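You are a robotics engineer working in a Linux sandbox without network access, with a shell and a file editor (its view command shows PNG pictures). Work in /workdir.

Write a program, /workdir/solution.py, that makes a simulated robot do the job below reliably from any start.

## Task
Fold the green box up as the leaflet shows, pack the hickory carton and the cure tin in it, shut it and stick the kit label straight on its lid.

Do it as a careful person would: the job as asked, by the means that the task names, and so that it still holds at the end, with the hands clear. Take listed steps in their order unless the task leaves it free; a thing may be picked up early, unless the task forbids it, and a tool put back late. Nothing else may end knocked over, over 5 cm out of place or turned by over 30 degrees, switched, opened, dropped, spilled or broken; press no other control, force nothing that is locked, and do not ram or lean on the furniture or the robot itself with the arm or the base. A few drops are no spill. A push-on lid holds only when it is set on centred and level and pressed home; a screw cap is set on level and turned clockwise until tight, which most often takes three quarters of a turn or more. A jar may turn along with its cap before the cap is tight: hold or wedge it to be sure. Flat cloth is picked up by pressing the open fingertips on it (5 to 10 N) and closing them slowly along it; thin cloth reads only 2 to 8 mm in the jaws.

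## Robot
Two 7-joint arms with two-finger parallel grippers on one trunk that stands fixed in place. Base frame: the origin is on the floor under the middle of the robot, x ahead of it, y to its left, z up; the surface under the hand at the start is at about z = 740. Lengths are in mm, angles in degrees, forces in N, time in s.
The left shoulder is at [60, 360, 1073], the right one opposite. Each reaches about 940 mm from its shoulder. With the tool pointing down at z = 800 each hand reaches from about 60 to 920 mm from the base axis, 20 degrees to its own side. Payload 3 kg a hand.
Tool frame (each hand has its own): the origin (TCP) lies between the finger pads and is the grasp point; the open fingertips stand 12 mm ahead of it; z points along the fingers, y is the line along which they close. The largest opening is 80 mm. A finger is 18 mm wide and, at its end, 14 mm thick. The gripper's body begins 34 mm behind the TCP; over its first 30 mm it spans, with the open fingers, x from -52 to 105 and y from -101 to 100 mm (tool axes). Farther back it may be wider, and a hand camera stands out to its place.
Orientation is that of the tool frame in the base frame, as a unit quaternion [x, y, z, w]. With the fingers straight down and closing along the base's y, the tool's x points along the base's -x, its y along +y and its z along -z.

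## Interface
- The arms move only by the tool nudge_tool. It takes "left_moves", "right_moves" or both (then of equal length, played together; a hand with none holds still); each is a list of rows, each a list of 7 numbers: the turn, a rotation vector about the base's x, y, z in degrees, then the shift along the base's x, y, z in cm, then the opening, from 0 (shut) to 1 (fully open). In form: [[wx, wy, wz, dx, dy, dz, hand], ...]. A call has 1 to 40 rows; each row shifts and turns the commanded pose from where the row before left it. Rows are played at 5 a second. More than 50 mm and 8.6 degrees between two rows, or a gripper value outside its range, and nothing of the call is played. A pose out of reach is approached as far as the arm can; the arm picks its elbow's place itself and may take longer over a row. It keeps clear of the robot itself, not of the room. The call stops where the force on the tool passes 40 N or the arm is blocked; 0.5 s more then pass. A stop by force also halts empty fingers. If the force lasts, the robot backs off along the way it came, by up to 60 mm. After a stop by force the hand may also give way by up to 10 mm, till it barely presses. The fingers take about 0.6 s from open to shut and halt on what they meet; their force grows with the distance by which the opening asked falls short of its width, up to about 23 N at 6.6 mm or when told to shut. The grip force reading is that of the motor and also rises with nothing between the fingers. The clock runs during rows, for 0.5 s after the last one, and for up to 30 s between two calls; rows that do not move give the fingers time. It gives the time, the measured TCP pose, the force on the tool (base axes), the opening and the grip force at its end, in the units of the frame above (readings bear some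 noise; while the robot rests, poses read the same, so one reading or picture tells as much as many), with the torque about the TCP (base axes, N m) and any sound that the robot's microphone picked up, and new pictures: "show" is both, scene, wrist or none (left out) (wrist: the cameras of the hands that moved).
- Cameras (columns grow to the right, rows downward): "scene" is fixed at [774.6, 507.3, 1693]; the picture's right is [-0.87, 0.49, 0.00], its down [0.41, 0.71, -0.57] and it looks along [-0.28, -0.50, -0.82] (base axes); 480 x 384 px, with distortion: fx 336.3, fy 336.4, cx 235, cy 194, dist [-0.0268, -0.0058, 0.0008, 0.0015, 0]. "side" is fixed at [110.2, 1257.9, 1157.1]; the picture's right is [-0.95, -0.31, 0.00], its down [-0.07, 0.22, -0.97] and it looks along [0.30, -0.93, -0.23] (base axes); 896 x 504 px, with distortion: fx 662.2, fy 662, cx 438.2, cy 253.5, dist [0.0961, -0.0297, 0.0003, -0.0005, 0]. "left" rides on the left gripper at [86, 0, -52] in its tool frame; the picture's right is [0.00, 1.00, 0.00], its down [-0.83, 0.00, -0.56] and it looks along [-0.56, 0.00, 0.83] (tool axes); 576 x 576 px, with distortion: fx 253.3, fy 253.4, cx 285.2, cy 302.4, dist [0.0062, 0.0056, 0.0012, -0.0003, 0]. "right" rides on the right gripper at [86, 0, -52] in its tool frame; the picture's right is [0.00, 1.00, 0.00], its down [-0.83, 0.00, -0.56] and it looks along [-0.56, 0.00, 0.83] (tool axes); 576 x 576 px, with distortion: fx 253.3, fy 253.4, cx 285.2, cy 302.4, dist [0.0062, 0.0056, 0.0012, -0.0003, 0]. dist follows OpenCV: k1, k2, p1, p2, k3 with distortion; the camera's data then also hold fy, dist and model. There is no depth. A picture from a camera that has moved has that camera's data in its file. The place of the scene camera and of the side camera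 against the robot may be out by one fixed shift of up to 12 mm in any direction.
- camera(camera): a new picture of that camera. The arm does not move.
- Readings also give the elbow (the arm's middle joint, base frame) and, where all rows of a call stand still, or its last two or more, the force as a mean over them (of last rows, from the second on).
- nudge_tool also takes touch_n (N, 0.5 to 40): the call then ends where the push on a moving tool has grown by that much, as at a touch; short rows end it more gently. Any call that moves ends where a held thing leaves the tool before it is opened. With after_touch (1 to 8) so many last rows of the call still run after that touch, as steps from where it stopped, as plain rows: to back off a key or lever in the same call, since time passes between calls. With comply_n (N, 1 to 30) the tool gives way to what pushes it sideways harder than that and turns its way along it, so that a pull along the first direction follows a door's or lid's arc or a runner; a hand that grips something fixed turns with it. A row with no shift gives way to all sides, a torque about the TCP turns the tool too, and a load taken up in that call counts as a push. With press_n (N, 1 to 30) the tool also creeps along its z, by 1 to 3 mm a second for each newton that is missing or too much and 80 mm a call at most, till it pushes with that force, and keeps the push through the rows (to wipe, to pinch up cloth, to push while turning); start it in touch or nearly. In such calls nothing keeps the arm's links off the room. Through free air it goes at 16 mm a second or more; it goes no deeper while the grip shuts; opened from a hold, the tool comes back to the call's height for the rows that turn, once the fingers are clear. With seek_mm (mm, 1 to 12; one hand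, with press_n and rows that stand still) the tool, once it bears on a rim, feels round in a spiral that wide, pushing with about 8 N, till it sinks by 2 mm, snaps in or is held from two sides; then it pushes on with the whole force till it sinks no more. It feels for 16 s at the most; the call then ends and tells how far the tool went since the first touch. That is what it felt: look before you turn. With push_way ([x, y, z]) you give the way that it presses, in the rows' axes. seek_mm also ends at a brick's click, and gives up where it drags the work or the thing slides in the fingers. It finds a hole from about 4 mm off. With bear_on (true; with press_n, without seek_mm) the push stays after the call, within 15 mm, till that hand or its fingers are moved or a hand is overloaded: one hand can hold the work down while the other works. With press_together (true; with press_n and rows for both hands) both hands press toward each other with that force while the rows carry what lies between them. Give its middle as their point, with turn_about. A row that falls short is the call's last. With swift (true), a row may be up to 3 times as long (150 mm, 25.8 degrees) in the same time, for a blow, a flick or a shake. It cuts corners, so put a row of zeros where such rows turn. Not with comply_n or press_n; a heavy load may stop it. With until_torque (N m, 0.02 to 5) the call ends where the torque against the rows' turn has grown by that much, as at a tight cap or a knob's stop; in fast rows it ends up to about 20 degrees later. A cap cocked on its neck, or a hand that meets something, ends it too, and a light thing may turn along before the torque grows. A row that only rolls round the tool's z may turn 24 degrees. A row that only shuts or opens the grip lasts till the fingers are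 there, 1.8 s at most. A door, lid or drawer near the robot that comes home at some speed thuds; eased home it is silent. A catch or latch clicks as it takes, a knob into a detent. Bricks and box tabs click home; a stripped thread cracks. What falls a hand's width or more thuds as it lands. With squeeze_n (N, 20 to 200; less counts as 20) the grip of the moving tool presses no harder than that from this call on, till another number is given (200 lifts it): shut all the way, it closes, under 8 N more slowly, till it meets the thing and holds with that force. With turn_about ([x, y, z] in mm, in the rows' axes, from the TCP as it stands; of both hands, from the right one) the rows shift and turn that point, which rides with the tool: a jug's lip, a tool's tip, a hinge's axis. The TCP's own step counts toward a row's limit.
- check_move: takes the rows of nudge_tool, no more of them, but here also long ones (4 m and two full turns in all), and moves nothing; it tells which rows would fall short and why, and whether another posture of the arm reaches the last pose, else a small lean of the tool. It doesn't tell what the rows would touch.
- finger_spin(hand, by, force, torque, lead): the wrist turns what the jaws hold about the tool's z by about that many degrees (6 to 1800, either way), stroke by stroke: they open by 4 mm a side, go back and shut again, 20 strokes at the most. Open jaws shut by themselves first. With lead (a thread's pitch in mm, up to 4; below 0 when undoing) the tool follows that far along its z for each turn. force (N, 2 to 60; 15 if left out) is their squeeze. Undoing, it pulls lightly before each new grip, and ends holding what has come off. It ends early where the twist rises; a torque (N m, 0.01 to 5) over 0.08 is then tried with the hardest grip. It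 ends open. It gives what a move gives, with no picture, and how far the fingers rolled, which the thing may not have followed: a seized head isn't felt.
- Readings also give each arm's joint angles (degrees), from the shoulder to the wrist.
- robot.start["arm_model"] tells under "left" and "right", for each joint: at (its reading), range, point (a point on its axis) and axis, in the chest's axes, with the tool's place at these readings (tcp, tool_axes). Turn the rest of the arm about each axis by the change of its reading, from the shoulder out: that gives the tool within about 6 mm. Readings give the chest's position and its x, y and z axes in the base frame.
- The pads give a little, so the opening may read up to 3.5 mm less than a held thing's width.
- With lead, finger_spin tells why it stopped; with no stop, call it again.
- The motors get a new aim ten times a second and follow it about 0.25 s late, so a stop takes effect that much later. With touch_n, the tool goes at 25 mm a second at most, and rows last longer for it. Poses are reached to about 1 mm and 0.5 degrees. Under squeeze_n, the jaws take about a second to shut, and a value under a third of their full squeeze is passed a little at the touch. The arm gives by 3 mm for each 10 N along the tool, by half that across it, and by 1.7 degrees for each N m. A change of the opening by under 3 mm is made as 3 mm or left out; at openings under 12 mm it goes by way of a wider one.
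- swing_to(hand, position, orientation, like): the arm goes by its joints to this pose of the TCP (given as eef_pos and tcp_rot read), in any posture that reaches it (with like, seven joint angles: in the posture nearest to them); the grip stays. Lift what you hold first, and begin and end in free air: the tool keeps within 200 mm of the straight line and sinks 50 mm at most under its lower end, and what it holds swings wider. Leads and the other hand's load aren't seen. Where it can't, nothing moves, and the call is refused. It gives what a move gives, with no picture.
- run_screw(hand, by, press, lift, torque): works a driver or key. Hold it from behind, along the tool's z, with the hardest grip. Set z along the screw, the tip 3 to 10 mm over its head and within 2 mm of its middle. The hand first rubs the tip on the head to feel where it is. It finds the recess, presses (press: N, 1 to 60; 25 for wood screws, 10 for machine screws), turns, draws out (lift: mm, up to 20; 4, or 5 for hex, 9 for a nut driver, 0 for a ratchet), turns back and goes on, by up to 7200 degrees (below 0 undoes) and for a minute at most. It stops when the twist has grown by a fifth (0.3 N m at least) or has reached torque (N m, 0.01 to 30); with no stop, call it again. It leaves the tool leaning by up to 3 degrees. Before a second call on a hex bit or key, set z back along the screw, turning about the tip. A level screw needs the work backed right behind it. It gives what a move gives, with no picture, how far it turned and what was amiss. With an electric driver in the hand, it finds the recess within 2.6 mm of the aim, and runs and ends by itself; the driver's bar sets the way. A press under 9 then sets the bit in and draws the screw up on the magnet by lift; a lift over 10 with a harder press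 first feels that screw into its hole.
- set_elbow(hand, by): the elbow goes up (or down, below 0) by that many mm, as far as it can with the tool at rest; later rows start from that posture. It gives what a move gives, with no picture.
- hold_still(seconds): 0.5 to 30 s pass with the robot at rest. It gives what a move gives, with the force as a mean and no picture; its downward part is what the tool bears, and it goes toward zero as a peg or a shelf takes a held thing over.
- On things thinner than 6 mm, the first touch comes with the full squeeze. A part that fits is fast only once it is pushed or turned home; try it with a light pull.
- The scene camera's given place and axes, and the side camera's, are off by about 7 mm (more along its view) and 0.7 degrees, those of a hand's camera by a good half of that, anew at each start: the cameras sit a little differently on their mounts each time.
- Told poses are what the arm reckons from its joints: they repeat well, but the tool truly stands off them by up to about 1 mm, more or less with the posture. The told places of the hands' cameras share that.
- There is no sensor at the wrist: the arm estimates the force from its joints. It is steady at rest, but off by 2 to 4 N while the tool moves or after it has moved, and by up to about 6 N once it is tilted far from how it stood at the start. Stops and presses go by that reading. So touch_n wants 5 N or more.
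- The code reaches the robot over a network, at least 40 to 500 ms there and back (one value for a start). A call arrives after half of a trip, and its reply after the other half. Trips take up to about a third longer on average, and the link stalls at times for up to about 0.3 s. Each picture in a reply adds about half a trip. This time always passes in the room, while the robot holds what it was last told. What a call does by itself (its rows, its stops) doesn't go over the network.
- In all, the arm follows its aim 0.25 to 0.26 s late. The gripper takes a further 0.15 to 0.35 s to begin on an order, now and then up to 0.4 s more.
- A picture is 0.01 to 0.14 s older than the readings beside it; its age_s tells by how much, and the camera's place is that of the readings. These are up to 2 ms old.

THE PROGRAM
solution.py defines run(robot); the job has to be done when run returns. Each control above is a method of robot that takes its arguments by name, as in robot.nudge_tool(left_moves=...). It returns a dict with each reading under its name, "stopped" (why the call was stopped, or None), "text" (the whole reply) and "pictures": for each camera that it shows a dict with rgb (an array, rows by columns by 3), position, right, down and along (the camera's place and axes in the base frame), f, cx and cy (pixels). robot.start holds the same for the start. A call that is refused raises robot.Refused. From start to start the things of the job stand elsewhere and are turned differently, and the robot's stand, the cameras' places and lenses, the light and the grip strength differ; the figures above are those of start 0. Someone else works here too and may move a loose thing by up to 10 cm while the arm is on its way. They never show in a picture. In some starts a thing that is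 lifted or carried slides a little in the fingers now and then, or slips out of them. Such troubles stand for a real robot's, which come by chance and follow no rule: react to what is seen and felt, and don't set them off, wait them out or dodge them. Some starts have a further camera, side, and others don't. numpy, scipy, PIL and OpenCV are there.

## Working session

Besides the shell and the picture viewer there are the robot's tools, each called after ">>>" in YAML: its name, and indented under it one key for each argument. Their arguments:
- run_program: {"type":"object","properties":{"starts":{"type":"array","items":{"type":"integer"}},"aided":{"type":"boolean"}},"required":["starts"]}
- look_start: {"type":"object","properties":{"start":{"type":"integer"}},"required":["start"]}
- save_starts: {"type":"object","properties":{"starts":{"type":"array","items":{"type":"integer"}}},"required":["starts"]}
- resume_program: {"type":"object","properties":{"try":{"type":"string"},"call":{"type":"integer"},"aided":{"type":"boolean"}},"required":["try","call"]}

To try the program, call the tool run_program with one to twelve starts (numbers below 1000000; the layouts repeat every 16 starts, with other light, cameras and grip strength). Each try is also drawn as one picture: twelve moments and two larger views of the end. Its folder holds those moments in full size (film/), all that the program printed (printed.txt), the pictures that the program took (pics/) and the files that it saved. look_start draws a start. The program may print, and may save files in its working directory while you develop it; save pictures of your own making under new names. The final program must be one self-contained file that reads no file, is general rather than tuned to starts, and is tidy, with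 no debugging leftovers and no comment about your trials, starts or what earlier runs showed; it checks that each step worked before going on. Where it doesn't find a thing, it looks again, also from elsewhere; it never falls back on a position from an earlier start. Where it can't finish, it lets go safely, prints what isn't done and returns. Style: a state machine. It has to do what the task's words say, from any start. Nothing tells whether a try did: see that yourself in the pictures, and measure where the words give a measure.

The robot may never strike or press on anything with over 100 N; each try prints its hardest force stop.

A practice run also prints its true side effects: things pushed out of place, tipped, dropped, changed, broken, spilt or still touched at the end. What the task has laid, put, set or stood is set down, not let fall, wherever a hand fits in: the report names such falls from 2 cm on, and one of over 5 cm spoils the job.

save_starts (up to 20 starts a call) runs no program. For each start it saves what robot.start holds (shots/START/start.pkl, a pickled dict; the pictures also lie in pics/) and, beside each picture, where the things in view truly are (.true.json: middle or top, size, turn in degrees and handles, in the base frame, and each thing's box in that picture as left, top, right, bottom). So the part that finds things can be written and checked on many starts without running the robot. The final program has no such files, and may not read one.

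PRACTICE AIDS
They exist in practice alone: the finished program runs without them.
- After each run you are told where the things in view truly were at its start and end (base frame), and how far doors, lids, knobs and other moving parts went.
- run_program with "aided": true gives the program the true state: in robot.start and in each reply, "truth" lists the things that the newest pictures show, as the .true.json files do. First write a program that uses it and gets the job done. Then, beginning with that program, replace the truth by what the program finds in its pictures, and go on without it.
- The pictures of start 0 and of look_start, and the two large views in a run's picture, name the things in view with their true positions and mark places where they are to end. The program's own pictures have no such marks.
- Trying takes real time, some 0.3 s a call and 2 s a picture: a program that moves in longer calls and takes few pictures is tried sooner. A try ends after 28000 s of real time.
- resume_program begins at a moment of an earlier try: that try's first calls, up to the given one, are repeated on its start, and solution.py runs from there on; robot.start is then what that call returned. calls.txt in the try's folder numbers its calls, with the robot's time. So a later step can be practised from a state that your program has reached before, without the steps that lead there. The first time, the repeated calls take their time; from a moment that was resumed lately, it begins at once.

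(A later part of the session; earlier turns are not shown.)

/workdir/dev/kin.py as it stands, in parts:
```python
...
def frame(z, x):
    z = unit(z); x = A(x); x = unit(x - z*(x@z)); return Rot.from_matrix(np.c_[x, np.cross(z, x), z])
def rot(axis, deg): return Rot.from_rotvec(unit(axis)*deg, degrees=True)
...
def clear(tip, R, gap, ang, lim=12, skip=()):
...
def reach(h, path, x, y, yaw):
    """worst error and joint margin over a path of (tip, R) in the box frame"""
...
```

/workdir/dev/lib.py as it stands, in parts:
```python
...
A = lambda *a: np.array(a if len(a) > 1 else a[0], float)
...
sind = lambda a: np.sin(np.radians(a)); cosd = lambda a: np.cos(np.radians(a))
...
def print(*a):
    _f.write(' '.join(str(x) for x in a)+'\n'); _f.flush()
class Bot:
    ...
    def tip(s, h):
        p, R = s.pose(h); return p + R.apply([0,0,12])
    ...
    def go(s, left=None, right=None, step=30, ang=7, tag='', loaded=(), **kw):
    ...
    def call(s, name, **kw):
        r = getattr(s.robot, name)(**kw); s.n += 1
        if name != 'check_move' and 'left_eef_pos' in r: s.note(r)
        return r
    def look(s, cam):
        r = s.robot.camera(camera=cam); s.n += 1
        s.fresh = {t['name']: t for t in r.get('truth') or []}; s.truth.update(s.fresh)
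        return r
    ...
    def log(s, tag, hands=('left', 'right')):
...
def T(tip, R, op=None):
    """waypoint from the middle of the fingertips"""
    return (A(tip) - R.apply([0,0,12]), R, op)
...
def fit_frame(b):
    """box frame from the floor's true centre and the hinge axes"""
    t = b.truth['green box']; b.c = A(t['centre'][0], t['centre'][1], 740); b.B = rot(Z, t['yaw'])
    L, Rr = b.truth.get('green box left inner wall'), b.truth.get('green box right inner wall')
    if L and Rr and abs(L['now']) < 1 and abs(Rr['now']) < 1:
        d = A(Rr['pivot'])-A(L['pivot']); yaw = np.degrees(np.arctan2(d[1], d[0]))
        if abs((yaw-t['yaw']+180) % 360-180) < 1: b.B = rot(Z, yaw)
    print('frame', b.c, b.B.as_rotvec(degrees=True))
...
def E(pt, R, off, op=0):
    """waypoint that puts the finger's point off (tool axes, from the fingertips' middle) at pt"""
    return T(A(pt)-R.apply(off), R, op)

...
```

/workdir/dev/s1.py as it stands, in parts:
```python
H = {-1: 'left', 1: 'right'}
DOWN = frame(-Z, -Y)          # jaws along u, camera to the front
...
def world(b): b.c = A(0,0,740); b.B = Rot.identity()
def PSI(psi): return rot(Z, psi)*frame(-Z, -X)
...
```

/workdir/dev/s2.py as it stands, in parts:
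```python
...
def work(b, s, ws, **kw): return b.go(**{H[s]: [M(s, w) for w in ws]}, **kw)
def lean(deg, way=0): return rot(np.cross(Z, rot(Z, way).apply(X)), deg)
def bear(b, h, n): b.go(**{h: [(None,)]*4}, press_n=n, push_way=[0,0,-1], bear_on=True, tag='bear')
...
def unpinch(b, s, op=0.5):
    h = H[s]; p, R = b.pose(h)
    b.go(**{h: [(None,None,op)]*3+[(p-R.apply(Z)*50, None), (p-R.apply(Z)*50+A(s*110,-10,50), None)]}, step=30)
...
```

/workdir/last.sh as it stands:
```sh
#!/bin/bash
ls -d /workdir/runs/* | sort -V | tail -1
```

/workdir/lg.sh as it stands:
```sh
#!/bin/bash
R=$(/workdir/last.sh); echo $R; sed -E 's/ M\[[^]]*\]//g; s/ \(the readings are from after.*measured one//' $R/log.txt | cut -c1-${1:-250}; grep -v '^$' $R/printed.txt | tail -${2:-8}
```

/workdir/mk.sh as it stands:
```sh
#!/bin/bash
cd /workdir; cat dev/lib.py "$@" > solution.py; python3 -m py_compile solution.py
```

```bash
cd /workdir; ./lg.sh
```

```text
/workdir/runs/048_start13
frame [499.0 209.0 740.0] [-0.0 -0.0 -90.0]
#4 pinch t=324 | r[60.8 -66.8 41.5] F[-1.6 -0.2 0.4] g2.8 ## F=89 B=87 lid=11 LFe=83 RFe=90 RBe=90 RO=90 RT=90 RI=90 box[1 1 2] y-90 t0
#7 shifted t=330 | r[59.6 -66.4 42.0] F[-1.9 -0.5 0.9] g2.8 ## F=89 B=87 lid=11 LFe=83 RFe=90 LBe=74 RBe=90 RO=90 RT=90 RI=90 box[0 0 2] y-85 t0
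frame [500.0 95.0 740.0] [-0.0 -0.0 -85.0]
#8 bear t=331 | r[59.6 -66.0 41.6] F[-0.8 -2.3 5.8] g2.8 ## F=90 B=87 lid=11 LFe=83 RFe=90 LBe=74 RBe=90 RO=90 RT=90 RI=90 box[0 1 1] y-85 t0
#11 lift t=338 | r[60.4 -38.9 88.8] F[-0.2 -0.9 -1.8] g2.8 ## F=91 B=88 LFe=83 RFe=90 RBe=90 RO=90 RT=90 RI=90 box[1 7 27] y-85 t22
#12 under t=340 | l[-195.4 -36.1 39.8] F[0.5 -2.6 0.3] g80.0 ## F=91 LFe=83 RFe=90 LBe=74 RBe=90 RO=90 RT=90 RI=90 box[1 7 27] y-85 t22
#13 down t=342 | r[59.9 -65.8 42.1] F[0.0 0.5 -0.3] g2.8 ## F=91 LFe=83 RFe=90 LBe=74 RBe=90 LO=8 RO=90 LT=4 RT=90 LI=3 RI=90 box[0 0 2] y-85 t0
#14 bear t=344 | r[59.5 -65.9 41.6] F[1.2 -2.3 10.9] g2.8 ## F=91 LFe=83 RFe=90 LBe=74 RBe=90 LO=8 RO=90 LT=4 RT=90 LI=3 RI=90 box[0 0 2] y-85 t0
#15 flap 54 t=346 | l[-143.1 -15.0 114.9] F[-1.2 -4.0 -0.7] g80.0 ## F=89 LFe=86 RFe=90 RBe=90 LO=48 RO=90 LT=8 RT=90 LI=7 RI=90 box[0 3 2] y-86 t0
#16 flap 102 t=348 | l[-45.9 -6.2 127.0] F[-4.5 -0.4 2.7] g80.0 ## F=90 lid=7 LFe=90 RFe=90 LO=90 RO=90 LT=9 RT=90 LI=6 RI=90 box[7 0 13] y-85 t6
#17 flap off t=352 | l[-194.9 -22.0 168.5] F[1.4 -1.3 -1.4] g80.0 ## F=90 B=88 LFe=87 RFe=90 RBe=90 RO=90 RT=90 RI=90 box[9 0 1] y-85 t0
#18 behind flap t=354 | l[-240.4 -5.6 52.2] F[0.9 0.5 0.2] g41.8 ## F=90 B=88 LFe=87 RFe=90 RBe=90 LO=42 RO=90 RT=90 RI=90 box[9 0 2] y-85 t0
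#19 up t=356 | l[-142.8 -5.7 107.0] F[-0.9 -1.0 0.8] g41.8 ## F=90 LFe=89 RFe=90 LBe=89 LO=83 RO=90 LT=4 RT=90 LI=4 RI=90 box[9 0 1] y-85 t0
#20 roll 50 t=358 | l[-109.3 -5.1 95.0] F[-2.7 -0.9 5.6] g41.8 ## F=90 LFe=90 RFe=90 LBe=90 LO=90 RO=90 LT=23 RT=90 LI=13 RI=90 box[9 0 1] y-85 t0
#21 roll 12 t=360 | l[-96.5 -5.2 69.0] F[0.7 1.7 4.4] g42.2 ## F=90 LFe=90 RFe=90 LBe=89 LO=88 RO=90 LT=70 RT=90 LI=11 RI=90 box[9 0 1] y-85 t0
#22 down t=362 | l[-91.0 -5.9 38.9] F[3.5 0.8 5.4] g42.2 ## F=90 LFe=90 RFe=90 LBe=90 LO=90 RO=90 LT=99 RT=90 LI=41 RI=90 box[9 0 1] y-85 t0
#23 shut t=364 | l[-95.0 -5.3 33.1] F[9.5 -0.9 7.5] g26.8 ## F=90 LFe=90 RFe=90 LBe=90 LO=89 RO=90 LT=97 RT=90 LI=64 RI=90 box[8 0 1] y-84 t0
#24 press t=367 | l[-92.9 -4.2 22.0] F[14.6 -0.3 16.2] g28.0 ## F=90 LFe=90 RFe=90 LBe=90 RBe=90 LO=89 RO=90 LT=97 RT=90 LI=65 RI=90 box[8 0 1] y-84 t0
#25 squeeze t=369 | l[-98.8 -5.7 22.0] F[30.6 -4.1 22.9] g21.0 ## F=90 LFe=90 RFe=90 LBe=90 RBe=90 LO=89 RO=90 LT=87 RT=90 LI=79 RI=90 box[1 0 1] y-83 t0
#26 ease t=371 | l[-102.6 -4.6 22.3] F[13.6 -5.1 22.6] g29.2 ## F=90 LFe=90 RFe=90 LBe=90 RBe=90 LO=89 RO=90 LT=86 RT=90 LI=80 RI=90 box[1 0 1] y-83 t0
#27 press t=373 | l[-102.6 -4.6 22.2] F[14.3 -5.0 22.3] g29.4 ## F=90 LFe=90 RFe=90 LBe=90 RBe=90 LO=89 RO=90 LT=86 RT=90 LI=79 RI=90 box[1 0 1] y-83 t0
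#28 squeeze t=375 | l[-99.1 -4.6 22.3] F[27.6 -6.3 27.0] g20.4 ## F=90 LFe=90 RFe=90 LBe=90 RBe=90 LO=89 RO=90 LT=86 RT=90 LI=80 RI=90 box[1 0 1] y-83 t0
#29 ease t=377 | l[-101.9 -4.7 21.9] F[11.2 -6.9 25.7] g28.4 ## F=90 LFe=90 RFe=90 LBe=90 RBe=90 LO=89 RO=90 LT=86 RT=90 LI=81 RI=90 box[1 0 1] y-83 t0
#30 press t=379 | l[-101.9 -4.8 21.9] F[12.6 -6.6 23.1] g28.4 ## F=90 LFe=90 RFe=90 LBe=90 RBe=90 LO=89 RO=90 LT=86 RT=90 LI=80 RI=90 box[1 0 1] y-83 t0
#31 squeeze t=381 | l[-98.9 -4.2 22.1] F[26.2 -3.2 26.5] g20.0 ## F=90 LFe=90 RFe=90 LBe=90 RBe=90 LO=89 RO=90 LT=86 RT=90 LI=80 RI=90 box[1 0 1] y-83 t0
#32 ease t=383 | l[-101.6 -4.0 22.0] F[13.1 -3.9 28.8] g28.0 ## F=90 LFe=90 RFe=90 LBe=90 RBe=90 LO=89 RO=90 LT=86 RT=90 LI=80 RI=90 box[1 0 1] y-83 t0
#33 press t=385 | l[-101.7 -4.3 22.1] F[15.6 -1.7 23.6] g28.4 ## F=90 LFe=90 RFe=90 LBe=90 RBe=90 LO=89 RO=90 LT=86 RT=90 LI=80 RI=90 box[1 0 1] y-83 t0
#34 squeeze t=387 | l[-99.5 -4.4 22.0] F[29.0 -1.1 29.4] g21.0 ## F=90 LFe=90 RFe=90 LBe=90 RBe=90 LO=89 RO=90 LT=86 RT=90 LI=81 RI=90 box[1 0 1] y-83 t0
#35 ease t=389 | l[-101.9 -4.4 22.2] F[13.7 0.0 29.0] g29.2 ## F=90 LFe=90 RFe=90 LBe=90 RBe=90 LO=89 RO=90 LT=86 RT=90 LI=81 RI=90 box[1 0 1] y-83 t0
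#36 press t=392 | l[-102.2 -4.7 22.2] F[14.4 1.0 21.9] g29.2 ## F=90 LFe=90 RFe=90 LBe=90 RBe=90 LO=89 RO=90 LT=87 RT=90 LI=79 RI=90 box[1 0 1] y-83 t0
#37 squeeze t=393 | l[-99.9 -4.7 22.1] F[26.3 -1.8 28.5] g22.0 ## F=90 LFe=90 RFe=90 LBe=90 RBe=90 LO=89 RO=90 LT=86 RT=90 LI=80 RI=90 box[1 0 1] y-83 t0
#38 ease t=395 | l[-102.5 -5.0 22.1] F[7.3 -0.4 30.6] g30.4 ## F=90 LFe=90 RFe=90 LBe=90 RBe=90 LO=89 RO=90 LT=87 RT=90 LI=79 RI=90 box[1 0 1] y-83 t0
#39 off t=397 | l[-109.3 -9.2 96.5] F[0.7 0.5 -0.3] g27.6 ## F=90 LFe=87 RFe=90 LBe=86 LO=50 RO=90 LT=56 RT=90 LI=48 RI=90 box[7 0 2] y-85 t0
```

```bash
cd /workdir; sed -E 's/ M\[[^]]*\]//g' runs/046_start13/log.txt | cut -c1-250; ls runs/048_start13 runs/048_start13/film runs/048_start13/pics; cat runs/048_start13/calls.txt | tail -45 | cut -c1-150
```

```text
frame [499.0 207.0 740.0] [-0.0 -0.0 -90.0]
#1 ease t=289 | r[98.9 -5.4 26.3] F[-2.5 0.3 2.5] g28.4 ## F=82 B=82 lid=17 RFe=90 RBe=90 RO=90 RT=45 RI=116 box[-2 0 1] y-90 t0
#2 press t=292 | r[96.1 -4.8 24.2] F[-0.0 -3.3 20.2] g28.4 ## F=83 B=83 lid=16 RFe=92 RBe=91 RO=90 RT=66 RI=94 box[-2 0 1] y-90 t0
#3 squeeze t=294 | r[103.3 -4.4 24.1] F[-10.4 -2.0 22.9] g10.8 ## F=83 B=83 lid=15 RFe=90 RBe=90 RO=90 RT=70 RI=108 box[-1 0 2] y-90 t0
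[]
#4 ease t=296 | r[103.1 -4.8 23.2] F[-2.6 -3.7 24.0] g19.2 ## F=84 B=84 lid=14 RFe=90 RBe=90 RO=90 RT=78 RI=101 box[-1 0 1] y-89 t0
#5 press t=298 | r[103.0 -4.7 22.0] F[-4.1 -1.8 21.2] g19.2 || heard: click, click ## F=87 B=85 lid=12 RFe=90 RBe=90 RO=90 RT=89 RI=91 box[-1 0 1] y-89 t0
#6 squeeze t=300 | r[104.0 -4.4 21.7] F[-9.6 -1.0 23.5] g9.6 ## F=87 B=85 lid=12 RFe=90 RBe=90 RO=90 RT=90 RI=90 box[-1 0 1] y-90 t0
[]
#7 ease t=302 | r[104.0 -4.2 21.6] F[-3.7 -1.9 24.9] g17.6 ## F=87 B=86 lid=12 RFe=90 RBe=90 RO=90 RT=90 RI=90 box[-1 0 1] y-90 t0
#8 press t=305 | r[104.1 -4.2 21.6] F[-4.5 -1.5 22.9] g17.6 ## F=87 B=86 lid=12 RFe=90 RBe=90 RO=90 RT=90 RI=90 box[-1 0 1] y-90 t0
#9 squeeze t=306 | r[104.2 -4.3 21.6] F[-9.8 2.7 26.6] g9.6 ## F=87 B=86 lid=12 RFe=90 RBe=90 RO=90 RT=91 RI=90 box[-1 0 1] y-90 t0
[]
#10 open t=309 | r[104.1 -4.5 21.9] F[-0.5 0.7 0.1] g32.4 ## F=87 B=86 lid=11 RFe=90 RBe=90 RO=90 RT=90 RI=90 box[-1 0 2] y-90 t0
#11 off t=311 | r[112.7 -8.8 94.6] F[-0.9 -1.3 -0.2] g32.4 ## F=87 B=86 lid=12 RFe=90 RBe=90 RO=90 RT=90 RI=90 box[-2 0 2] y-90 t0
runs/048_start13:
calls.txt
film
film.png
log.txt
pics
printed.txt
solution.py

runs/048_start13/film:
00_309s.png
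01_309s.png
02_326s.png
03_326s.png
04_344s.png
05_344s.png
06_362s.png
07_362s.png
08_381s.png
09_381s.png
10_398s.png
11_398s.png

runs/048_start13/pics:
177_right.json
177_right.png
221_side.json
221_side.png
125 302.1 s nudge_tool
126 304.6 s nudge_tool
127 306.3 s nudge_tool
128 308.8 s nudge_tool
129 310.6 s nudge_tool
130 314.1 s nudge_tool
131 317.5 s nudge_tool
132 322.1 s nudge_tool
133 324.3 s nudge_tool
134 325.5 s nudge_tool
135 328.1 s nudge_tool
136 329.6 s nudge_tool
137 331.3 s nudge_tool
138 333.1 s nudge_tool
139 336.6 s nudge_tool
140 338.3 s nudge_tool
141 340.0 s nudge_tool
142 342.0 s nudge_tool
143 343.8 s nudge_tool
144 345.8 s nudge_tool
145 348.0 s nudge_tool
146 351.8 s nudge_tool
147 353.9 s nudge_tool
148 356.1 s nudge_tool
149 358.1 s nudge_tool
150 359.8 s nudge_tool
151 361.9 s nudge_tool
152 363.6 s nudge_tool
153 366.8 s nudge_tool
154 368.9 s nudge_tool
155 370.7 s nudge_tool
156 373.2 s nudge_tool
157 375.0 s nudge_tool
158 376.8 s nudge_tool
159 379.3 s nudge_tool
160 381.0 s nudge_tool
161 382.8 s nudge_tool
162 385.3 s nudge_tool
163 387.2 s nudge_tool
164 389.0 s nudge_tool
165 391.6 s nudge_tool
166 393.2 s nudge_tool
167 395.1 s nudge_tool
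168 397.4 s nudge_tool
169 397.9 s camera
```

View /workdir/runs/048_start13/film.png

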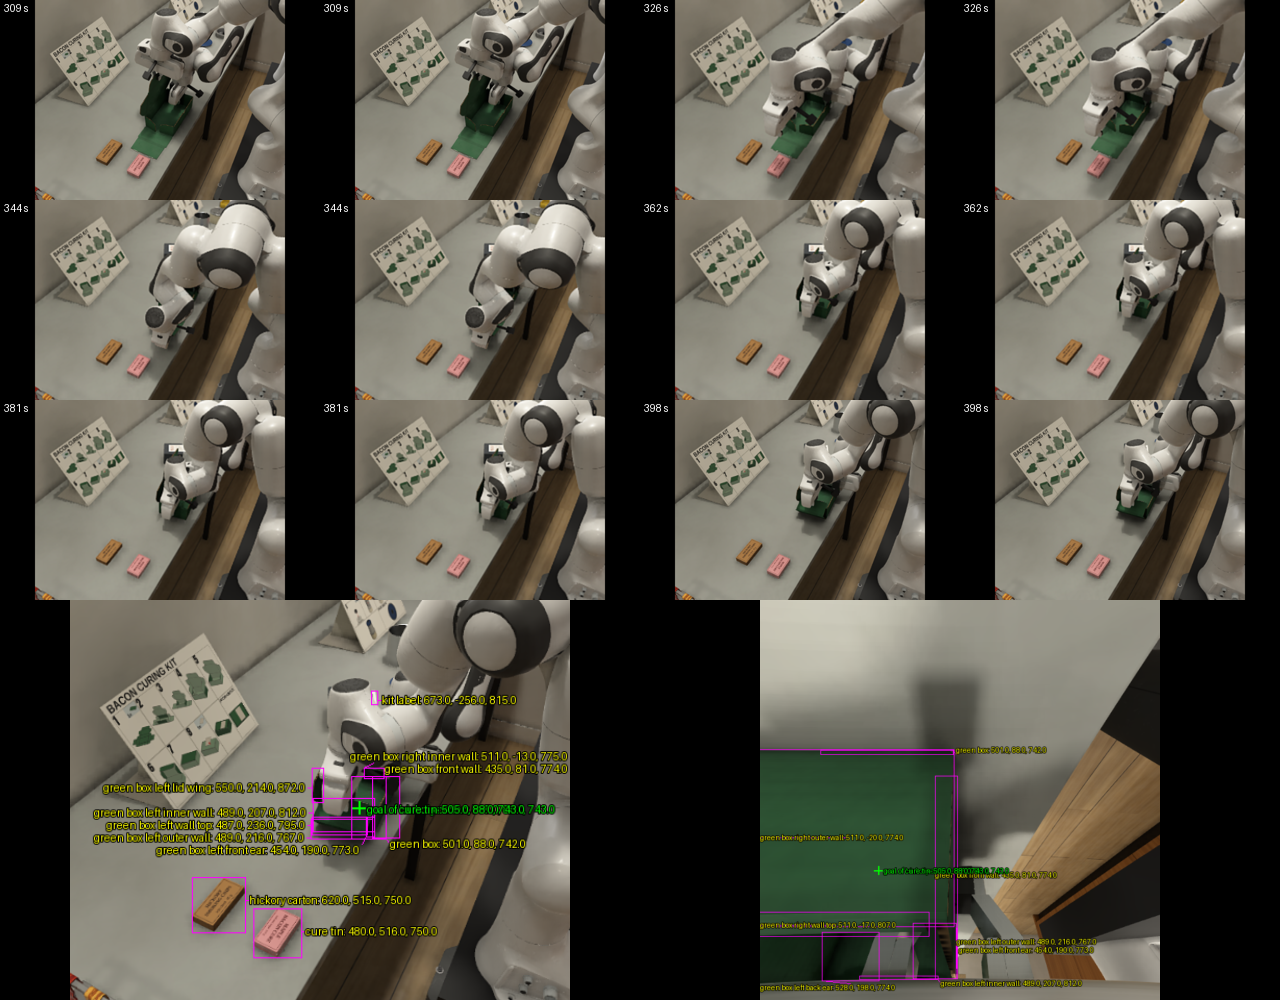

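```bash
cd /workdir; cat > dev/x.py <<'EOF'
def main(b):
    fit_frame(b); s = -1; h = H[s]; toe = (0,-40,0); V = -35
    P = lambda a: E((108.2+118*cosd(a), np.interp(a, [20,70], [V,-5]), 1.5+118*sind(a)), lean(np.interp(a, [20,90], [40,15]))*DOWN, toe, 1)
    for As in (range(14,55,8), range(62,95,8)):
        work(b, s, [P(a) for a in As], step=20, loaded=[H[s]], tag='flap')
    w = P(40)
    work(b, s, [P(a) for a in range(85, 39, -9)]+[(w[0]+A(30,0,70),)+w[1:]], step=25, tag='flap off')
    V = -5; g = 42
    R = lean(14)*DOWN; back = (0, g/2+14, 0); op = g/80
    P = lambda a: E((108.2+114*cosd(a), V, 1.5+114*sind(a)), R, back, op)
    work(b, s, [E((240,V,130), R, back, op), E((240,V,60), R, back, op), P(31)], step=35, tag='behind flap')
    work(b, s, [P(a) for a in range(40, 91, 10)], step=22, loaded=[h], tag='up')
    Q = lambda e: E((104-np.interp(e, [20,80], [42,48])*cosd(e), V, 68+np.interp(e, [20,80], [42,48])*sind(e)), R, back, op)
    for es in ((80,70,60,50), (40,30,20,12)):
        work(b, s, [Q(e) for e in es], step=10, loaded=[h], tag='roll %d' % es[-1])
    O = lambda u, z, l, g: E((u,V,z), lean(l)*DOWN, (0,-g/2,0), g/80)
    work(b, s, [O(112,45,10,g), O(112,36,6,g)], step=6, loaded=[h], tag='down')
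    work(b, s, [O(111,33,3,33), (None,), O(110,31,0,25), (None,)], step=6, loaded=[h], tag='shut')
    work(b, s, [O(110,30,0,19), (None,)], step=6, loaded=[h], tag='shut')
    work(b, s, [T((105.5,V,30), DOWN, 0), (None,), (None,), (None,)], step=6, tag='squeeze')
    for k in range(3):
        gap = b.r[h+'_finger_gap']
        work(b, s, [O(110,b.tip(h)[2],0,gap+5), (None,)], step=6, tag='ease')
        b.go(**{h: [(None,)]*8}, press_n=22, push_way=[0,0,-1], tag='press')
        z = b.tip(h)[2]
        work(b, s, [T((105.5,V,z), DOWN, 0), (None,), (None,), (None,)], step=6, tag='squeeze')
        gap = b.r[h+'_finger_gap']
        if gap < 10.2 and b.tip(h)[2] < 22.6: break
    work(b, s, [(None,None,0.35)]*3+[T((105,V,110), DOWN, 0.35)], tag='off')
    b.look('side')
EOF
./mk.sh dev/s1.py dev/s2.py dev/x.py
```

```text
(no output)
```

>>> resume_program:
  try: "048_start13"
  call: 143
  aided: true

```text
start 13: the program ran to its end; ended at 390 s after 22 calls; force stops 0; side effects: ck box front is still touched; picture: runs/049_start13/film.png
truly, at the start (base frame, mm): green box middle [557.0, 101.0, 741.0], turned -84.0 degrees; hickory carton middle [721.0, 413.0, 750.0], turned -80.0 degrees; green box inside top [561.0, 101.0, 743.0], turned -84.0 degrees; cure tin middle [501.0, 439.0, 750.0], turned 119.0 degrees; kit label middle [673.0, -256.0, 815.0], turned -63.0 degrees; green box right wall top middle [577.0, -75.0, 741.0], turned to 0.0 degrees (shut 90.0, open 0.0); green box right inner wall middle [581.0, -110.0, 741.0], turned to 0.0 degrees (shut 90.0, open 0.0); green box right outer wall middle [573.0, -40.0, 741.0], turned to 0.0 degrees (shut 90.0, open 0.0); green box right front ear middle [475.0, -44.0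, 741.0], turned to -0.0 degrees (shut 90.0, open 0.0); green box right back ear middle [669.0, -23.0, 741.0], turned to 0.0 degrees (shut 90.0, open 0.0); label feeder middle [697.0, -245.0, 777.0], turned -63.0 degrees; green box front wall middle [459.0, 90.0, 741.0], turned to 0.0 degrees (shut 90.0, open 0.0); green box back wall middle [656.0, 111.0, 741.0], turned to -0.0 degrees (shut 90.0, open 0.0); green box left inner wall middle [534.0, 311.0, 741.0], turned to 0.0 degrees (shut 90.0, open 0.0); green box right lid wing middle [767.0, 2.0, 741.0], turned to 0.0 degrees (shut 90.0, open 0.0); green box left wall top middle [538.0, 276.0, 741.0], turned to 0.0 degrees (shut 90.0, open 0.0)
truly, at the end (base frame, mm): green box middle [501.0, 91.0, 742.0], turned -84.0 degrees; hickory carton middle [620.0, 515.0, 750.0], turned -90.0 degrees; green box inside top [505.0, 91.0, 743.0], turned -84.0 degrees; cure tin middle [480.0, 516.0, 750.0], turned 90.0 degrees; kit label middle [673.0, -256.0, 815.0], turned -63.0 degrees; green box left wall top middle [490.0, 196.0, 807.0], turned to 90.3 degrees (shut 90.0, open 0.0); green box front wall middle [435.0, 84.0, 774.0], turned to 89.7 degrees (shut 90.0, open 0.0); green box right front ear middle [475.0, -17.0, 773.0], turned to 89.6 degrees (shut 90.0, open 0.0); green box left lid wing middle [547.0, 218.0, 872.0], turned to -1.4 degrees (shut 90.0, open 0.0); green box left outer wall middle [490.0, 199.0, 774.0], turned to 89.6 degrees (shut 90.0, open 0.0); green box left inner wall middle [490.0, 192.0, 774.0], turned to 89.0 degrees (shut 90.0, open 0.0); green box right inner wall middle [511.0, -10.0, 775.0], turned to 89.9 degrees (shut 90.0, open 0.0); green box right outer wall middle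 [512.0, -17.0, 774.0], turned to 89.6 degrees (shut 90.0, open 0.0); green box left front ear middle [454.0, 192.0, 773.0], turned to 89.6 degrees (shut 90.0, open 0.0); green box right wall top middle [512.0, -14.0, 807.0], turned to 89.5 degrees (shut 90.0, open 0.0); green box left back ear middle [527.0, 199.0, 773.0], turned to 89.6 degrees (shut 90.0, open 0.0)
truly, parts that move: green box right wall top turns from 90 (shut) to 0 (open) degrees: 0 at the start, 0 to 89.5 on the way, 89.5 at the end; green box right inner wall turns from 90 (shut) to 0 (open) degrees: 0 at the start, 0 to 89.9 on the way, 89.9 at the end; green box right outer wall turns from 90 (shut) to 0 (open) degrees: 0 at the start, 0 to 89.6 on the way, 89.6 at the end; green box right front ear turns from 90 (shut) to 0 (open) degrees: -0 at the start, -0 to 89.6 on the way, 89.6 at the end; green box right back ear turns from 90 (shut) to 0 (open) degrees: 0 at the start, 0 to 89.6 on the way, 89.6 at the end; green box front wall turns from 90 (shut) to 0 (open) degrees: 0 at the start, 0 to 91.2 on the way, 89.7 at the end; green box back wall turns from 90 (shut) to 0 (open) degrees: -0 at the start, -0 to 88.1 on the way, 88.1 at the end; green box left inner wall turns from 90 (shut) to 0 (open) degrees: 0 at the start, 0 to 109 on the way, 89 at the end
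```

```bash
cd /workdir; ./lg.sh
```

```text
/workdir/runs/049_start13
frame [500.0 95.0 740.0] [-0.0 -0.0 -85.0]
#1 flap t=347 | l[-142.8 -14.8 114.3] F[-0.3 -3.8 0.1] g80.0 ## F=89 LFe=86 RFe=90 LBe=84 LO=49 RO=90 LT=7 RT=90 LI=6 RI=90 box[-1 2 2] y-85 t0
#2 flap t=349 | l[-60.9 -5.6 129.0] F[0.4 -0.5 -1.0] g80.0 ## F=90 LFe=89 RFe=90 LBe=89 LO=84 RO=90 LT=2 RT=90 RI=90 Lw=-2 box[7 0 15] y-85 t7
#3 flap off t=352 | l[-196.0 -22.9 169.2] F[1.1 -1.1 -0.2] g80.0 ## F=90 B=88 LFe=86 RFe=90 RBe=90 RO=90 RT=90 RI=90 box[9 0 2] y-85 t0
#4 behind flap t=354 | l[-240.5 -4.7 51.5] F[1.8 -0.4 -0.9] g41.8 ## F=90 B=88 LFe=86 RFe=90 RBe=90 LO=38 RO=90 RT=90 RI=90 box[9 0 2] y-85 t0
#5 up t=356 | l[-142.2 -4.9 106.9] F[-1.2 0.5 -0.9] g41.8 ## F=90 LFe=89 RFe=90 LBe=89 LO=83 RO=90 LT=5 RT=90 LI=4 RI=90 Lw=-2 box[9 0 2] y-85 t0
#6 roll 50 t=358 | l[-108.9 -4.6 94.6] F[-3.3 0.4 3.8] g41.8 ## F=90 LFe=90 RFe=90 LBe=90 LO=90 RO=90 LT=23 RT=90 LI=14 RI=90 box[9 0 1] y-85 t0
#7 roll 12 t=359 | l[-96.9 -4.4 69.1] F[-0.1 -1.4 6.1] g42.2 ## F=90 LFe=90 RFe=90 LBe=89 LO=88 RO=90 LT=70 RT=90 LI=11 RI=90 box[9 0 1] y-85 t0
#8 down t=361 | l[-90.7 -4.9 38.9] F[3.2 -1.1 5.5] g42.2 ## F=90 LFe=90 RFe=90 LBe=90 LO=90 RO=90 LT=100 RT=90 LI=40 RI=90 box[9 0 1] y-85 t0
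#9 shut t=363 | l[-95.1 -5.1 32.9] F[9.4 -1.8 6.5] g26.4 ## F=90 LFe=90 RFe=90 LBe=90 LO=89 RO=90 LT=98 RT=90 LI=63 RI=90 box[8 0 1] y-84 t0
#10 shut t=365 | l[-95.2 -5.8 32.8] F[14.6 -3.5 7.7] g21.6 ## F=90 LFe=90 RFe=90 LBe=90 LO=89 RO=90 LT=98 RT=90 LI=63 RI=90 box[5 0 1] y-84 t0
#11 squeeze t=368 | l[-99.9 -5.5 32.7] F[28.6 -7.3 14.5] g20.2 ## F=90 LFe=90 RFe=90 LBe=90 LO=89 RO=90 LT=97 RT=90 LI=65 RI=90 box[0 1 1] y-83 t0
#12 ease t=369 | l[-102.8 -4.6 29.9] F[13.5 -3.6 9.8] g28.4 ## F=90 LFe=90 RFe=90 LBe=90 LO=89 RO=90 LT=96 RT=90 LI=66 RI=90 box[1 1 1] y-83 t0
#13 press t=372 | l[-101.1 -2.4 24.1] F[16.8 -2.0 19.1] g29.2 ## F=90 LFe=90 RFe=90 LBe=90 LO=89 RO=90 LT=96 RT=90 LI=66 RI=90 box[1 1 1] y-83 t0
#14 squeeze t=374 | l[-105.6 -5.9 24.5] F[19.0 -1.9 17.8] g16.0 ## F=89 LFe=90 RFe=90 LBe=90 LO=89 RO=90 LT=75 RT=90 LI=97 RI=90 box[-3 -1 1] y-82 t0
#15 ease t=375 | l[-105.8 -5.1 23.9] F[0.5 -4.7 18.4] g21.4 ## F=89 LFe=90 RFe=90 LBe=90 LO=90 RO=90 LT=70 RT=90 LI=109 RI=90 box[0 0 1] y-83 t0
#16 press t=378 | l[-105.7 -5.0 23.9] F[0.1 -5.1 20.9] g21.4 ## F=89 LFe=90 RFe=90 LBe=90 LO=90 RO=90 LT=70 RT=90 LI=109 RI=90 box[0 0 1] y-83 t0
#17 squeeze t=379 | l[-104.1 -4.7 23.4] F[6.0 -3.2 17.2] g9.6 ## F=89 LFe=90 RFe=90 LBe=90 RBe=90 LO=90 RO=90 LT=74 RT=90 LI=106 RI=90 box[1 0 1] y-83 t0
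#18 ease t=381 | l[-104.2 -4.9 21.7] F[3.4 -3.7 17.1] g14.4 || heard: click, click ## F=89 LFe=90 RFe=90 LBe=90 RBe=90 LO=90 RO=90 LT=90 RT=90 LI=89 RI=90 box[1 0 1] y-83 t0
#19 press t=384 | l[-104.1 -4.7 21.7] F[1.5 -2.9 20.9] g14.4 ## F=89 LFe=90 RFe=90 LBe=90 RBe=90 LO=90 RO=90 LT=90 RT=90 LI=89 RI=90 box[1 0 1] y-83 t0
#20 squeeze t=386 | l[-104.1 -4.7 21.6] F[4.7 -4.7 24.8] g9.6 ## F=89 LFe=90 RFe=90 LBe=90 RBe=90 LO=90 RO=90 LT=91 RT=90 LI=90 RI=90 box[1 0 1] y-83 t0
#21 off t=389 | l[-108.2 -6.9 101.4] F[2.1 1.1 -0.5] g27.6 ## F=90 LFe=90 RFe=90 LBe=90 LO=90 RO=90 LT=90 RT=90 LI=89 RI=90 box[4 1 2] y-84 t0
```

```bash
cd /workdir; cat dev/kin.py; cat tmp/k2.py | head -60
```

```text
"""offline arm + hand + box model"""
import numpy as np, pickle
from scipy.spatial.transform import Rotation as Rot
np.set_printoptions(precision=1, suppress=True, linewidth=200)
A = lambda *a: np.array(a if len(a) > 1 else a[0], float)
unit = lambda v: A(v)/np.linalg.norm(v)
def frame(z, x):
    z = unit(z); x = A(x); x = unit(x - z*(x@z)); return Rot.from_matrix(np.c_[x, np.cross(z, x), z])
def rot(axis, deg): return Rot.from_rotvec(unit(axis)*deg, degrees=True)
X, Y, Z = np.eye(3)
sind = lambda a: np.sin(np.radians(a)); cosd = lambda a: np.cos(np.radians(a))
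M = pickle.load(open('/workdir/shots/13/start.pkl','rb'))['arm_model']
def rod(a, t):
    K = np.array([[0,-a[2],a[1]],[a[2],0,-a[0]],[-a[1],a[0],0]]); return np.eye(3)+np.sin(t)*K+(1-np.cos(t))*K@K
def fk(h, q):
    m = M[h]; R = np.eye(3); p = np.zeros(3); ax = []; pts = []
    for i in range(7):
        a = unit(m['axis'][i]); o = A(m['point'][i]); ax.append(R@a); pts.append(R@o+p+A(0,0,1073))
        Q = rod(a, np.radians(q[i]-m['at'][i])); p = p+R@(o-Q@o); R = R@Q
    return R@A(m['tcp'])+p+A(0,0,1073), R@A(m['tool_axes']).T, A(ax), A(pts)
def ik(h, p, R, q0=None, n=60):
    m = M[h]; lim = A(m['range']); q = A(m['at'] if q0 is None else q0); mid = lim.mean(1); half = (lim[:,1]-lim[:,0])/2
    for k in range(n):
        t, Q, ax, pts = fk(h, q)
        e = np.r_[(p-t)/300, Rot.from_matrix(R.as_matrix()@Q.T).as_rotvec()]
        J = np.vstack([np.cross(ax, t-pts).T/300, ax.T])
        Ji = J.T@np.linalg.inv(J@J.T+1e-3*np.eye(6))
        g = -((q-mid)/half)**7*0.5; g[2] -= q[2]/400
        dq = Ji@e+(np.eye(7)-np.linalg.pinv(J)@J)@g*(k < n-10)
        dq *= min(1, 0.3/np.abs(dq).max()) if np.abs(dq).max() else 1
        q = np.clip(q+np.degrees(dq), lim[:,0], lim[:,1])
    t, Q, ax, pts = fk(h, q)
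    err = np.linalg.norm(p-t)+5*np.degrees(Rot.from_matrix(R.as_matrix()@Q.T).magnitude())
    mar = np.minimum(q-lim[:,0], lim[:,1]-q); mar[3] = min(q[3]-27, 174-q[3])
    return q, err, mar, pts
def cuboid(x, y, z, s=6):
    g = [np.linspace(a, b, max(2, int((b-a)/s)+1)) for a, b in (x, y, z)]
    P = np.stack(np.meshgrid(*g, indexing='ij'), -1); m = np.zeros(P.shape[:3], bool)
    m[[0,-1]] = 1; m[:,[0,-1]] = 1; m[:,:,[0,-1]] = 1
    return P[m]
def cyl(r, z0, z1):
    return A([[r*np.cos(a), r*np.sin(a), z] for a in np.linspace(0, 2*np.pi, 40) for z in np.arange(z0, z1, 8)])
def hand(gap):
    """point clouds, tool axes from the fingertips' middle"""
    return {'f+': cuboid((-9,9),(gap/2,gap/2+14),(-46,0),4), 'f-': cuboid((-9,9),(-gap/2-14,-gap/2),(-46,0),4),
      'body': cuboid((-31,31),(-101,100),(-112,-46)), 'block': cuboid((-52,-31),(-17,17),(-112,-54)),
      'cam': np.r_[cuboid((80,106),(-14,14),(-80,-50)), cuboid((31,86),(-6,6),(-100,-75))], 'wrist': cyl(50,-290,-112)}
PAN = {'floor': (None, None, None, [(-108,-66.6),(108,-66.6),(108,66.6),(-108,66.6)]),
 'F': ('floor', (0,-66.6), -X, [(-105,-66.6),(105,-66.6),(105,-131.6),(-105,-131.6)]),
 'B': ('floor', (0,66.6), X, [(-105,66.6),(105,66.6),(105,131.6),(-105,131.6)]),
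 'lid': ('B', (0,131.6), X, [(-97,131.6),(97,131.6),(97,261),(-97,261)]),
 'tuck': ('lid', (0,261), X, [(-95,261),(95,261),(95,300),(80,320),(-80,320),(-95,300)])}
for s, n in ((-1,'L'),(1,'R')):
    m = lambda P: [(s*u, v) for u, v in P]
    PAN[n+'O'] = ('floor', (s*108.2,0), -s*Y, m([(108.2,-68),(173.3,-68),(173.3,68),(108.2,68)]))
    PAN[n+'T'] = (n+'O', (s*173.3,0), -s*Y, m([(173.3,-66),(180.1,-66),(180.1,66),(173.3,66)]))
    PAN[n+'I'] = (n+'T', (s*180.1,0), -s*Y, m([(180.1,-64),(243,-61),(243,61),(180.1,64)]))
    PAN[n+'Fe'] = ('F', (s*105,0), -s*Y, m([(105,-70),(168,-70),(168,-118),(156,-128),(105,-130)]))
    PAN[n+'Be'] = ('B', (s*105,0), -s*Y, m([(105,70),(168,70),(168,118),(156,128),(105,130)]))
    PAN[n+'w'] = ('lid', (s*97,0), -s*Y, m([(97,133),(120,141),(143,164),(154,190),(154,235),(97,255)]))
def panels(ang):
    T = {}
    for n, (par, o, ax, poly) in PAN.items():
        if par is None: T[n] = (np.eye(3), np.zeros(3)); continue
        R, p = T[par]; o = A(o[0], o[1], 1.5); Q = rod(ax, np.radians(ang.get(n, 0))); T[n] = (R@Q, p+R@(o-Q@o))
    return T
def pdist(P, poly):
    """distance of points (flat frame) from the 3 mm slab"""
    poly = A(poly); a = poly; b = np.roll(poly, -1, 0); d = b-a; q = P[:,None,:2]-a
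    t = np.clip((q*d).sum(-1)/(d*d).sum(-1), 0, 1); e = np.linalg.norm(q-t[...,None]*d, axis=-1).min(1)
    cr = d[:,0]*q[...,1]-d[:,1]*q[...,0]; ins = (cr >= 0).all(1) | (cr <= 0).all(1)
    return np.hypot(np.where(ins, 0, e), P[:,2]-1.5)-1.5
def clear(tip, R, gap, ang, lim=12, skip=()):
    out = []; T = panels(ang)
    for k, C in hand(gap).items():
        P = R.apply(C)+tip
        if P[:,2].min() < lim and k[0] != 'f': out.append('%s-table %.0f' % (k, P[:,2].min()))
        for n, (Q, p) in T.items():
            if k[0] == 'f' and n in skip: continue
            d = pdist((P-p)@Q, PAN[n][3]).min()
            if d < lim: out.append('%s-%s %.0f' % (k, n, d))
    return out
def handhand(a, b):
    from scipy.spatial import cKDTree
    P, Q = [R.apply(np.vstack(list(hand(g).values())))+t for t, R, g in (a, b)]
    return cKDTree(P).query(Q)[0].min(), np.linalg.norm(a[0]-a[1].apply([0,0,219])-b[0]+b[1].apply([0,0,219]))
def reach(h, path, x, y, yaw):
    """worst error and joint margin over a path of (tip, R) in the box frame"""
    B = rot(Z, yaw); q = None; worst = (99, 0); E = 0; zmin = 999
    for w in path:
        tip, R = w[:2]
        q, err, mar, pts = ik(h, B.apply(tip-R.apply([0,0,12]))+A(x,y,740), B*R, q, 80 if q is None else 25)
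        E = max(E, err); worst = min(worst, (mar.min(), mar.argmin()+1)); zmin = min(zmin, pts[4,2]-740)
    return 'err%.0f m%.0f(j%d) wz%.0f' % (E, *worst, zmin)
import sys; sys.path.insert(0,'/workdir/dev')
from kin import *
DOWN = frame(-Z, -Y); OUT = lambda s: frame(-Z, s*X)
HC = {}
def mind(tip,R,gap,ang,skip):
    T = panels(ang); best=(99,'')
    if gap not in HC: HC[gap]={k:(v[::2] if k[0]!='f' else v) for k,v in hand(gap).items()}
    for k,C in HC[gap].items():
        P=R.apply(C)+tip
        if k[0]!='f': best=min(best,(P[:,2].min()-3,k+'-table'))
        best=min(best,(P[:,0].min()+30,k+'-pincher'))
        for n in ('B','lid','Rw','RBe','RFe','F'):
            if k[0]=='f' and n in skip: continue
            Q,p=T[n]; best=min(best,(pdist((P-p)@Q,PAN[n][3]).min(),k+'-'+n))
    return best
gap=int(sys.argv[1])
for al in (0,30,60,90,120,150):
    res=[]
    for yaw in (0,-30,-60,-90):
      for lean in (15,25,35,42):
        for ld in (0,-30,-60,-90):
         for h in (34,46):
          w=99,''
          for B in (72,85):
            ang={'B':B,'lid':5,'F':90,'RBe':al,'RFe':0}
            Q,p=panels(ang)['RBe']; f=Q@A(105+50,66.6+h,1.5-10)+p
            d=rot(Z,ld).apply(X); R=rot(np.cross(Z,d),lean)*rot(Z,yaw)*OUT(1)
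            w=min(w,mind(f+R.apply([0,gap/2+7,0]),R,gap,ang,('RBe',)))
          res.append((round(w[0]),yaw,lean,ld,h,w[1]))
    res.sort(reverse=True); print(al,f.round(),res[:6])
```

```bash
cd /workdir; cat > tmp/k3.py <<'EOF'
import sys; sys.path.insert(0,'/workdir/dev')
from kin import *
DOWN = frame(-Z, -Y)
def M(s, w):
    if s > 0: return w
    return (w[0]*A(-1,1,1), Rot.from_matrix(np.diag([-1,1,1])@w[1].as_matrix()@np.diag([1,-1,1])))
def wing(w, L, g=70, G=90, S=68):
    Q = rot(X, G-90); R = Q*frame((-sind(L),0,-cosd(L)), Z)
    d, off = (50, -g/2-14) if w < 90 else (np.interp(w,[90,120],[36,45]), -g/2)
    p = A(97,66.6,66.5)+Q.apply(A(d*cosd(w)+1.5*sind(w), -d*sind(w)+1.5*cosd(w), S))
    return p-R.apply([0,off,0]), R
for L in (70, 80):
    for w in (0,45,89,110,135):
        t, R = wing(w, L)
        ang = dict(F=90,B=90,RO=90,RT=90,RI=90,LO=90,LT=90,LI=90,RFe=90,LFe=90,RBe=90,LBe=90,Rw=w)
        print(L, w, t, clear(t, R, 70, ang, 15, ('Rw',)))
    for x,y,yaw in ((500,95,-85),(500,0,-90),(560,100,-90),(500,200,-90),(450,100,-90)):
        print(L,x,y,yaw,[reach(h, [M(s, wing(w, L)) for w in (0,45,89,135)], x,y,yaw) for h,s in (('left',-1),('right',1))])
EOF
python3 tmp/k3.py
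```

```text
70 0 [147.  117.1 134.5] []
70 45 [133.4  81.3 134.5] []
70 89 [ 99.4  65.6 134.5] []
70 110 [ 84.   61.6 134.5] ['cam-tuck 5']
70 135 [ 66.2  68.7 134.5] ['body-lid 1', 'body-Rw 1', 'cam-tuck 1']
70 500 95 -85 ['err0 m43(j4) wz280', 'err0 m58(j4) wz274']
70 500 0 -90 ['err0 m49(j4) wz278', 'err0 m49(j4) wz278']
70 560 100 -90 ['err0 m59(j4) wz274', 'err0 m58(j2) wz271']
70 500 200 -90 ['err0 m50(j4) wz278', 'err0 m59(j5) wz274']
70 450 100 -90 ['err0 m38(j4) wz282', 'err0 m45(j4) wz280']
80 0 [147.  117.1 134.5] []
80 45 [133.4  81.3 134.5] []
80 89 [ 99.4  65.6 134.5] []
80 110 [ 84.   61.6 134.5] []
80 135 [ 66.2  68.7 134.5] ['body-lid 8', 'body-Rw 8', 'cam-tuck 3']
80 500 95 -85 ['err0 m45(j4) wz249', 'err0 m58(j2) wz244']
80 500 0 -90 ['err0 m50(j4) wz247', 'err0 m50(j4) wz248']
80 560 100 -90 ['err0 m55(j2) wz243', 'err0 m55(j2) wz242']
80 500 200 -90 ['err0 m52(j4) wz247', 'err0 m54(j5) wz245']
80 450 100 -90 ['err0 m41(j4) wz251', 'err0 m46(j4) wz250']
```

```bash
cd /workdir; cat > dev/s3.py <<'EOF'
def pack(b, name, s):
    c0, B0 = b.c.copy(), b.B; world(b); t = b.truth[name]; c = A(t['centre'][0], t['centre'][1], 0); w = t['size'][1]
    psi = (t['yaw']+90) % 180-90; R = rot(Z, psi)*rot(Y, -8)*PSI(0); z = 2*(t['centre'][2]-740)-9
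    b.go(left=[T(c+170*Z, R, 1), T(c+z*Z, R, 1)], step=40)
    b.go(left=[(None, None, (w-5)/80)]*2, tag='grip')
    b.call('hold_still', seconds=1); b.log('on table')
    b.go(left=[T(c+140*Z, R)], step=30)
    b.call('hold_still', seconds=1); b.log('lifted')
    b.c, b.B = c0, B0; R = rot(Y, -s*8)*rot(X, 8)*DOWN
    b.go(left=[T((s*40, -10, 140), R), T((s*40, -5, 90), R), T((s*40, 5, 50), R), T((s*40, 5, z+3+6), R)], step=30, tag='in')
    b.go(left=[(None, None, (w+10)/80)]*3+[T((s*40, 0, 70), R), T((s*40, -40, 150), R)], step=30, tag='out')
def pinch_side(b, s, v=-38):
    R = rot(X, 15)*lean(8)*DOWN
    work(b, s, [T((105, v-25, 130), R, 0.5), T((105, v, 45), R, 0.5)], step=30)
    work(b, s, [(None, None, 0)]*2, tag='pinch side')
def wing_way(w, G, g=70, S=66):
    Q = rot(X, G-90); R = Q*frame((-sind(88),0,-cosd(88)), Z)
    d, off = (50, -g/2-14) if w < 90 else (np.interp(w,[90,120],[36,45]), -g/2)
    return E(A(97,66.6,66.5)+Q.apply(A(d*cosd(w)+1.5*sind(w), -d*sind(w)+1.5*cosd(w), S)), R, (0,off,0), g/80)
def crease_wing(b, s, G, gaps=(40, 24, 14)):
    h = H[s]; w = wing_way(-14, G)
    work(b, s, [(w[0]+A(70,0,60),)+w[1:], (w[0]+A(40,0,0),)+w[1:], w], step=35, ang=8.5, tag='behind wing')
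    for ws in (range(0,46,15), (60,75,89), (100,112,124,135)):
        work(b, s, [wing_way(a, G) for a in ws], step=12, loaded=[h], tag='wing %d' % ws[-1])
    Q = rot(X, G-90)
    for g in gaps:
        work(b, s, [E(A(97,66.6,66.5)+Q.apply(A(-33,2.5,66)), w[1], (0,g/2,0), g/80), (None,), (None,)], step=12, loaded=[h], tag='gap %d' % g)
    p = lambda u, g: E(A(97,66.6,66.5)+Q.apply(A(u,8,66)), w[1], (0,g/2,0), g/80)
    work(b, s, [p(-33,70), (None,), p(20,70), p(80,70)], step=12, tag='wing off')
EOF
cat > dev/x.py <<'EOF'
def main(b):
    fit_frame(b)
    work(b, -1, [T((200,-35,200), DOWN, 1)], step=40)
    unpinch(b, 1); work(b, 1, [T((300,-35,220), DOWN, 1)], step=40)
    b.look('scene'); fit_frame(b)
    pack(b, 'hickory carton', 1); fit_frame(b)
    pack(b, 'cure tin', -1); fit_frame(b)
    pinch_side(b, -1); bear(b, 'left', 8)
    crease_wing(b, 1, 99)
    b.look('side')
EOF
./mk.sh dev/s1.py dev/s2.py dev/s3.py dev/x.py; tail -3 runs/049_start13/calls.txt
```

```text
163 385.6 s nudge_tool
164 389.4 s nudge_tool
165 389.8 s camera
```

>>> resume_program:
  try: "049_start13"
  call: 164
  aided: true

```text
start 13: the program ran to its end; ended at 437 s after 17 calls; force stops 0; side effects: none; picture: runs/050_start13/film.png
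truly, at the start (base frame, mm): green box middle [557.0, 101.0, 741.0], turned -84.0 degrees; hickory carton middle [721.0, 413.0, 750.0], turned -80.0 degrees; green box inside top [561.0, 101.0, 743.0], turned -84.0 degrees; cure tin middle [501.0, 439.0, 750.0], turned 119.0 degrees; kit label middle [673.0, -256.0, 815.0], turned -63.0 degrees; green box right wall top middle [577.0, -75.0, 741.0], turned to 0.0 degrees (shut 90.0, open 0.0); green box right inner wall middle [581.0, -110.0, 741.0], turned to 0.0 degrees (shut 90.0, open 0.0); green box right outer wall middle [573.0, -40.0, 741.0], turned to 0.0 degrees (shut 90.0, open 0.0); green box right front ear middle [475.0, -44.0, 741.0], turned to -0.0 degrees (shut 90.0, open 0.0); green box right back ear middle [669.0, -23.0, 741.0], turned to 0.0 degrees (shut 90.0, open 0.0); label feeder middle [697.0, -245.0, 777.0], turned -63.0 degrees; green box front wall middle [459.0, 90.0, 741.0], turned to 0.0 degrees (shut 90.0, open 0.0); green box back wall middle [656.0, 111.0, 741.0], turned to -0.0 degrees (shut 90.0, open 0.0); green box left inner wall middle [534.0, 311.0, 741.0], turned to 0.0 degrees (shut 90.0, open 0.0); green box right lid wing middle [767.0, 2.0, 741.0], turned to 0.0 degrees (shut 90.0, open 0.0); green box left wall top middle [538.0, 276.0, 741.0], turned to 0.0 degrees (shut 90.0, open 0.0)
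truly, at the end (base frame, mm): green box middle [479.0, -121.0, 741.0], turned -96.0 degrees; hickory carton middle [512.0, 51.0, 750.0], turned 6.0 degrees; green box inside top [483.0, -121.0, 743.0], turned -96.0 degrees; cure tin middle [503.0, 585.0, 750.0], turned 75.0 degrees; kit label middle [673.0, -256.0, 815.0], turned -63.0 degrees; green box left lid wing middle [543.0, -5.0, 871.0], turned to 1.2 degrees (shut 90.0, open 0.0); green box tuck flap middle [514.0, -124.0, 962.0], turned to 0.2 degrees (shut 90.0, open 0.0); green box left wall top middle [489.0, -16.0, 807.0], turned to 90.3 degrees (shut 90.0, open 0.0); green box lid middle [532.0, -126.0, 870.0], turned to 10.9 degrees (shut 90.0, open 0.0); green box right lid wing middle [520.0, -246.0, 872.0], turned to 0.2 degrees (shut 90.0, open 0.0); green box left inner wall middle [489.0, -20.0, 774.0], turned to 89.1 degrees (shut 90.0, open 0.0); green box left outer wall middle [490.0, -13.0, 774.0], turned to 89.6 degrees (shut 90.0, open 0.0); green box left front ear middle [453.0, -12.0, 773.0], turned to 89.6 degrees (shut 90.0, open 0.0); green box left back ear middle [525.0, -19.0, 772.0], turned to 89.6 degrees (shut 90.0, open 0.0); green box front wall middle [413.0, -114.0, 774.0], turned to 89.8 degrees (shut 90.0, open 0.0); green box back wall middle [545.0, -127.0, 774.0], turned to 90.5 degrees (shut 90.0, open 0.0)
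truly, parts that move: green box right wall top turns from 90 (shut) to 0 (open) degrees: 0 at the start, 0 to 89.5 on the way, 89.4 at the end; green box right inner wall turns from 90 (shut) to 0 (open) degrees: 0 at the start, 0 to 89.9 on the way, 89.9 at the end; green box right outer wall turns from 90 (shut) to 0 (open) degrees: 0 at the start, 0 to 89.6 on the way, 89.6 at the end; green box right front ear turns from 90 (shut) to 0 (open) degrees: -0 at the start, -0 to -0 on the way, -0 at the end; green box right back ear turns from 90 (shut) to 0 (open) degrees: 0 at the start, 0 to 89.6 on the way, 89.6 at the end; green box front wall turns from 90 (shut) to 0 (open) degrees: 0 at the start, 0 to 90.6 on the way, 89.8 at the end; green box back wall turns from 90 (shut) to 0 (open) degrees: -0 at the start, -0 to 90.5 on the way, 90.5 at the end; green box left inner wall turns from 90 (shut) to 0 (open) degrees: 0 at the start, 0 to 109 on the way, 89.1 at the end
```

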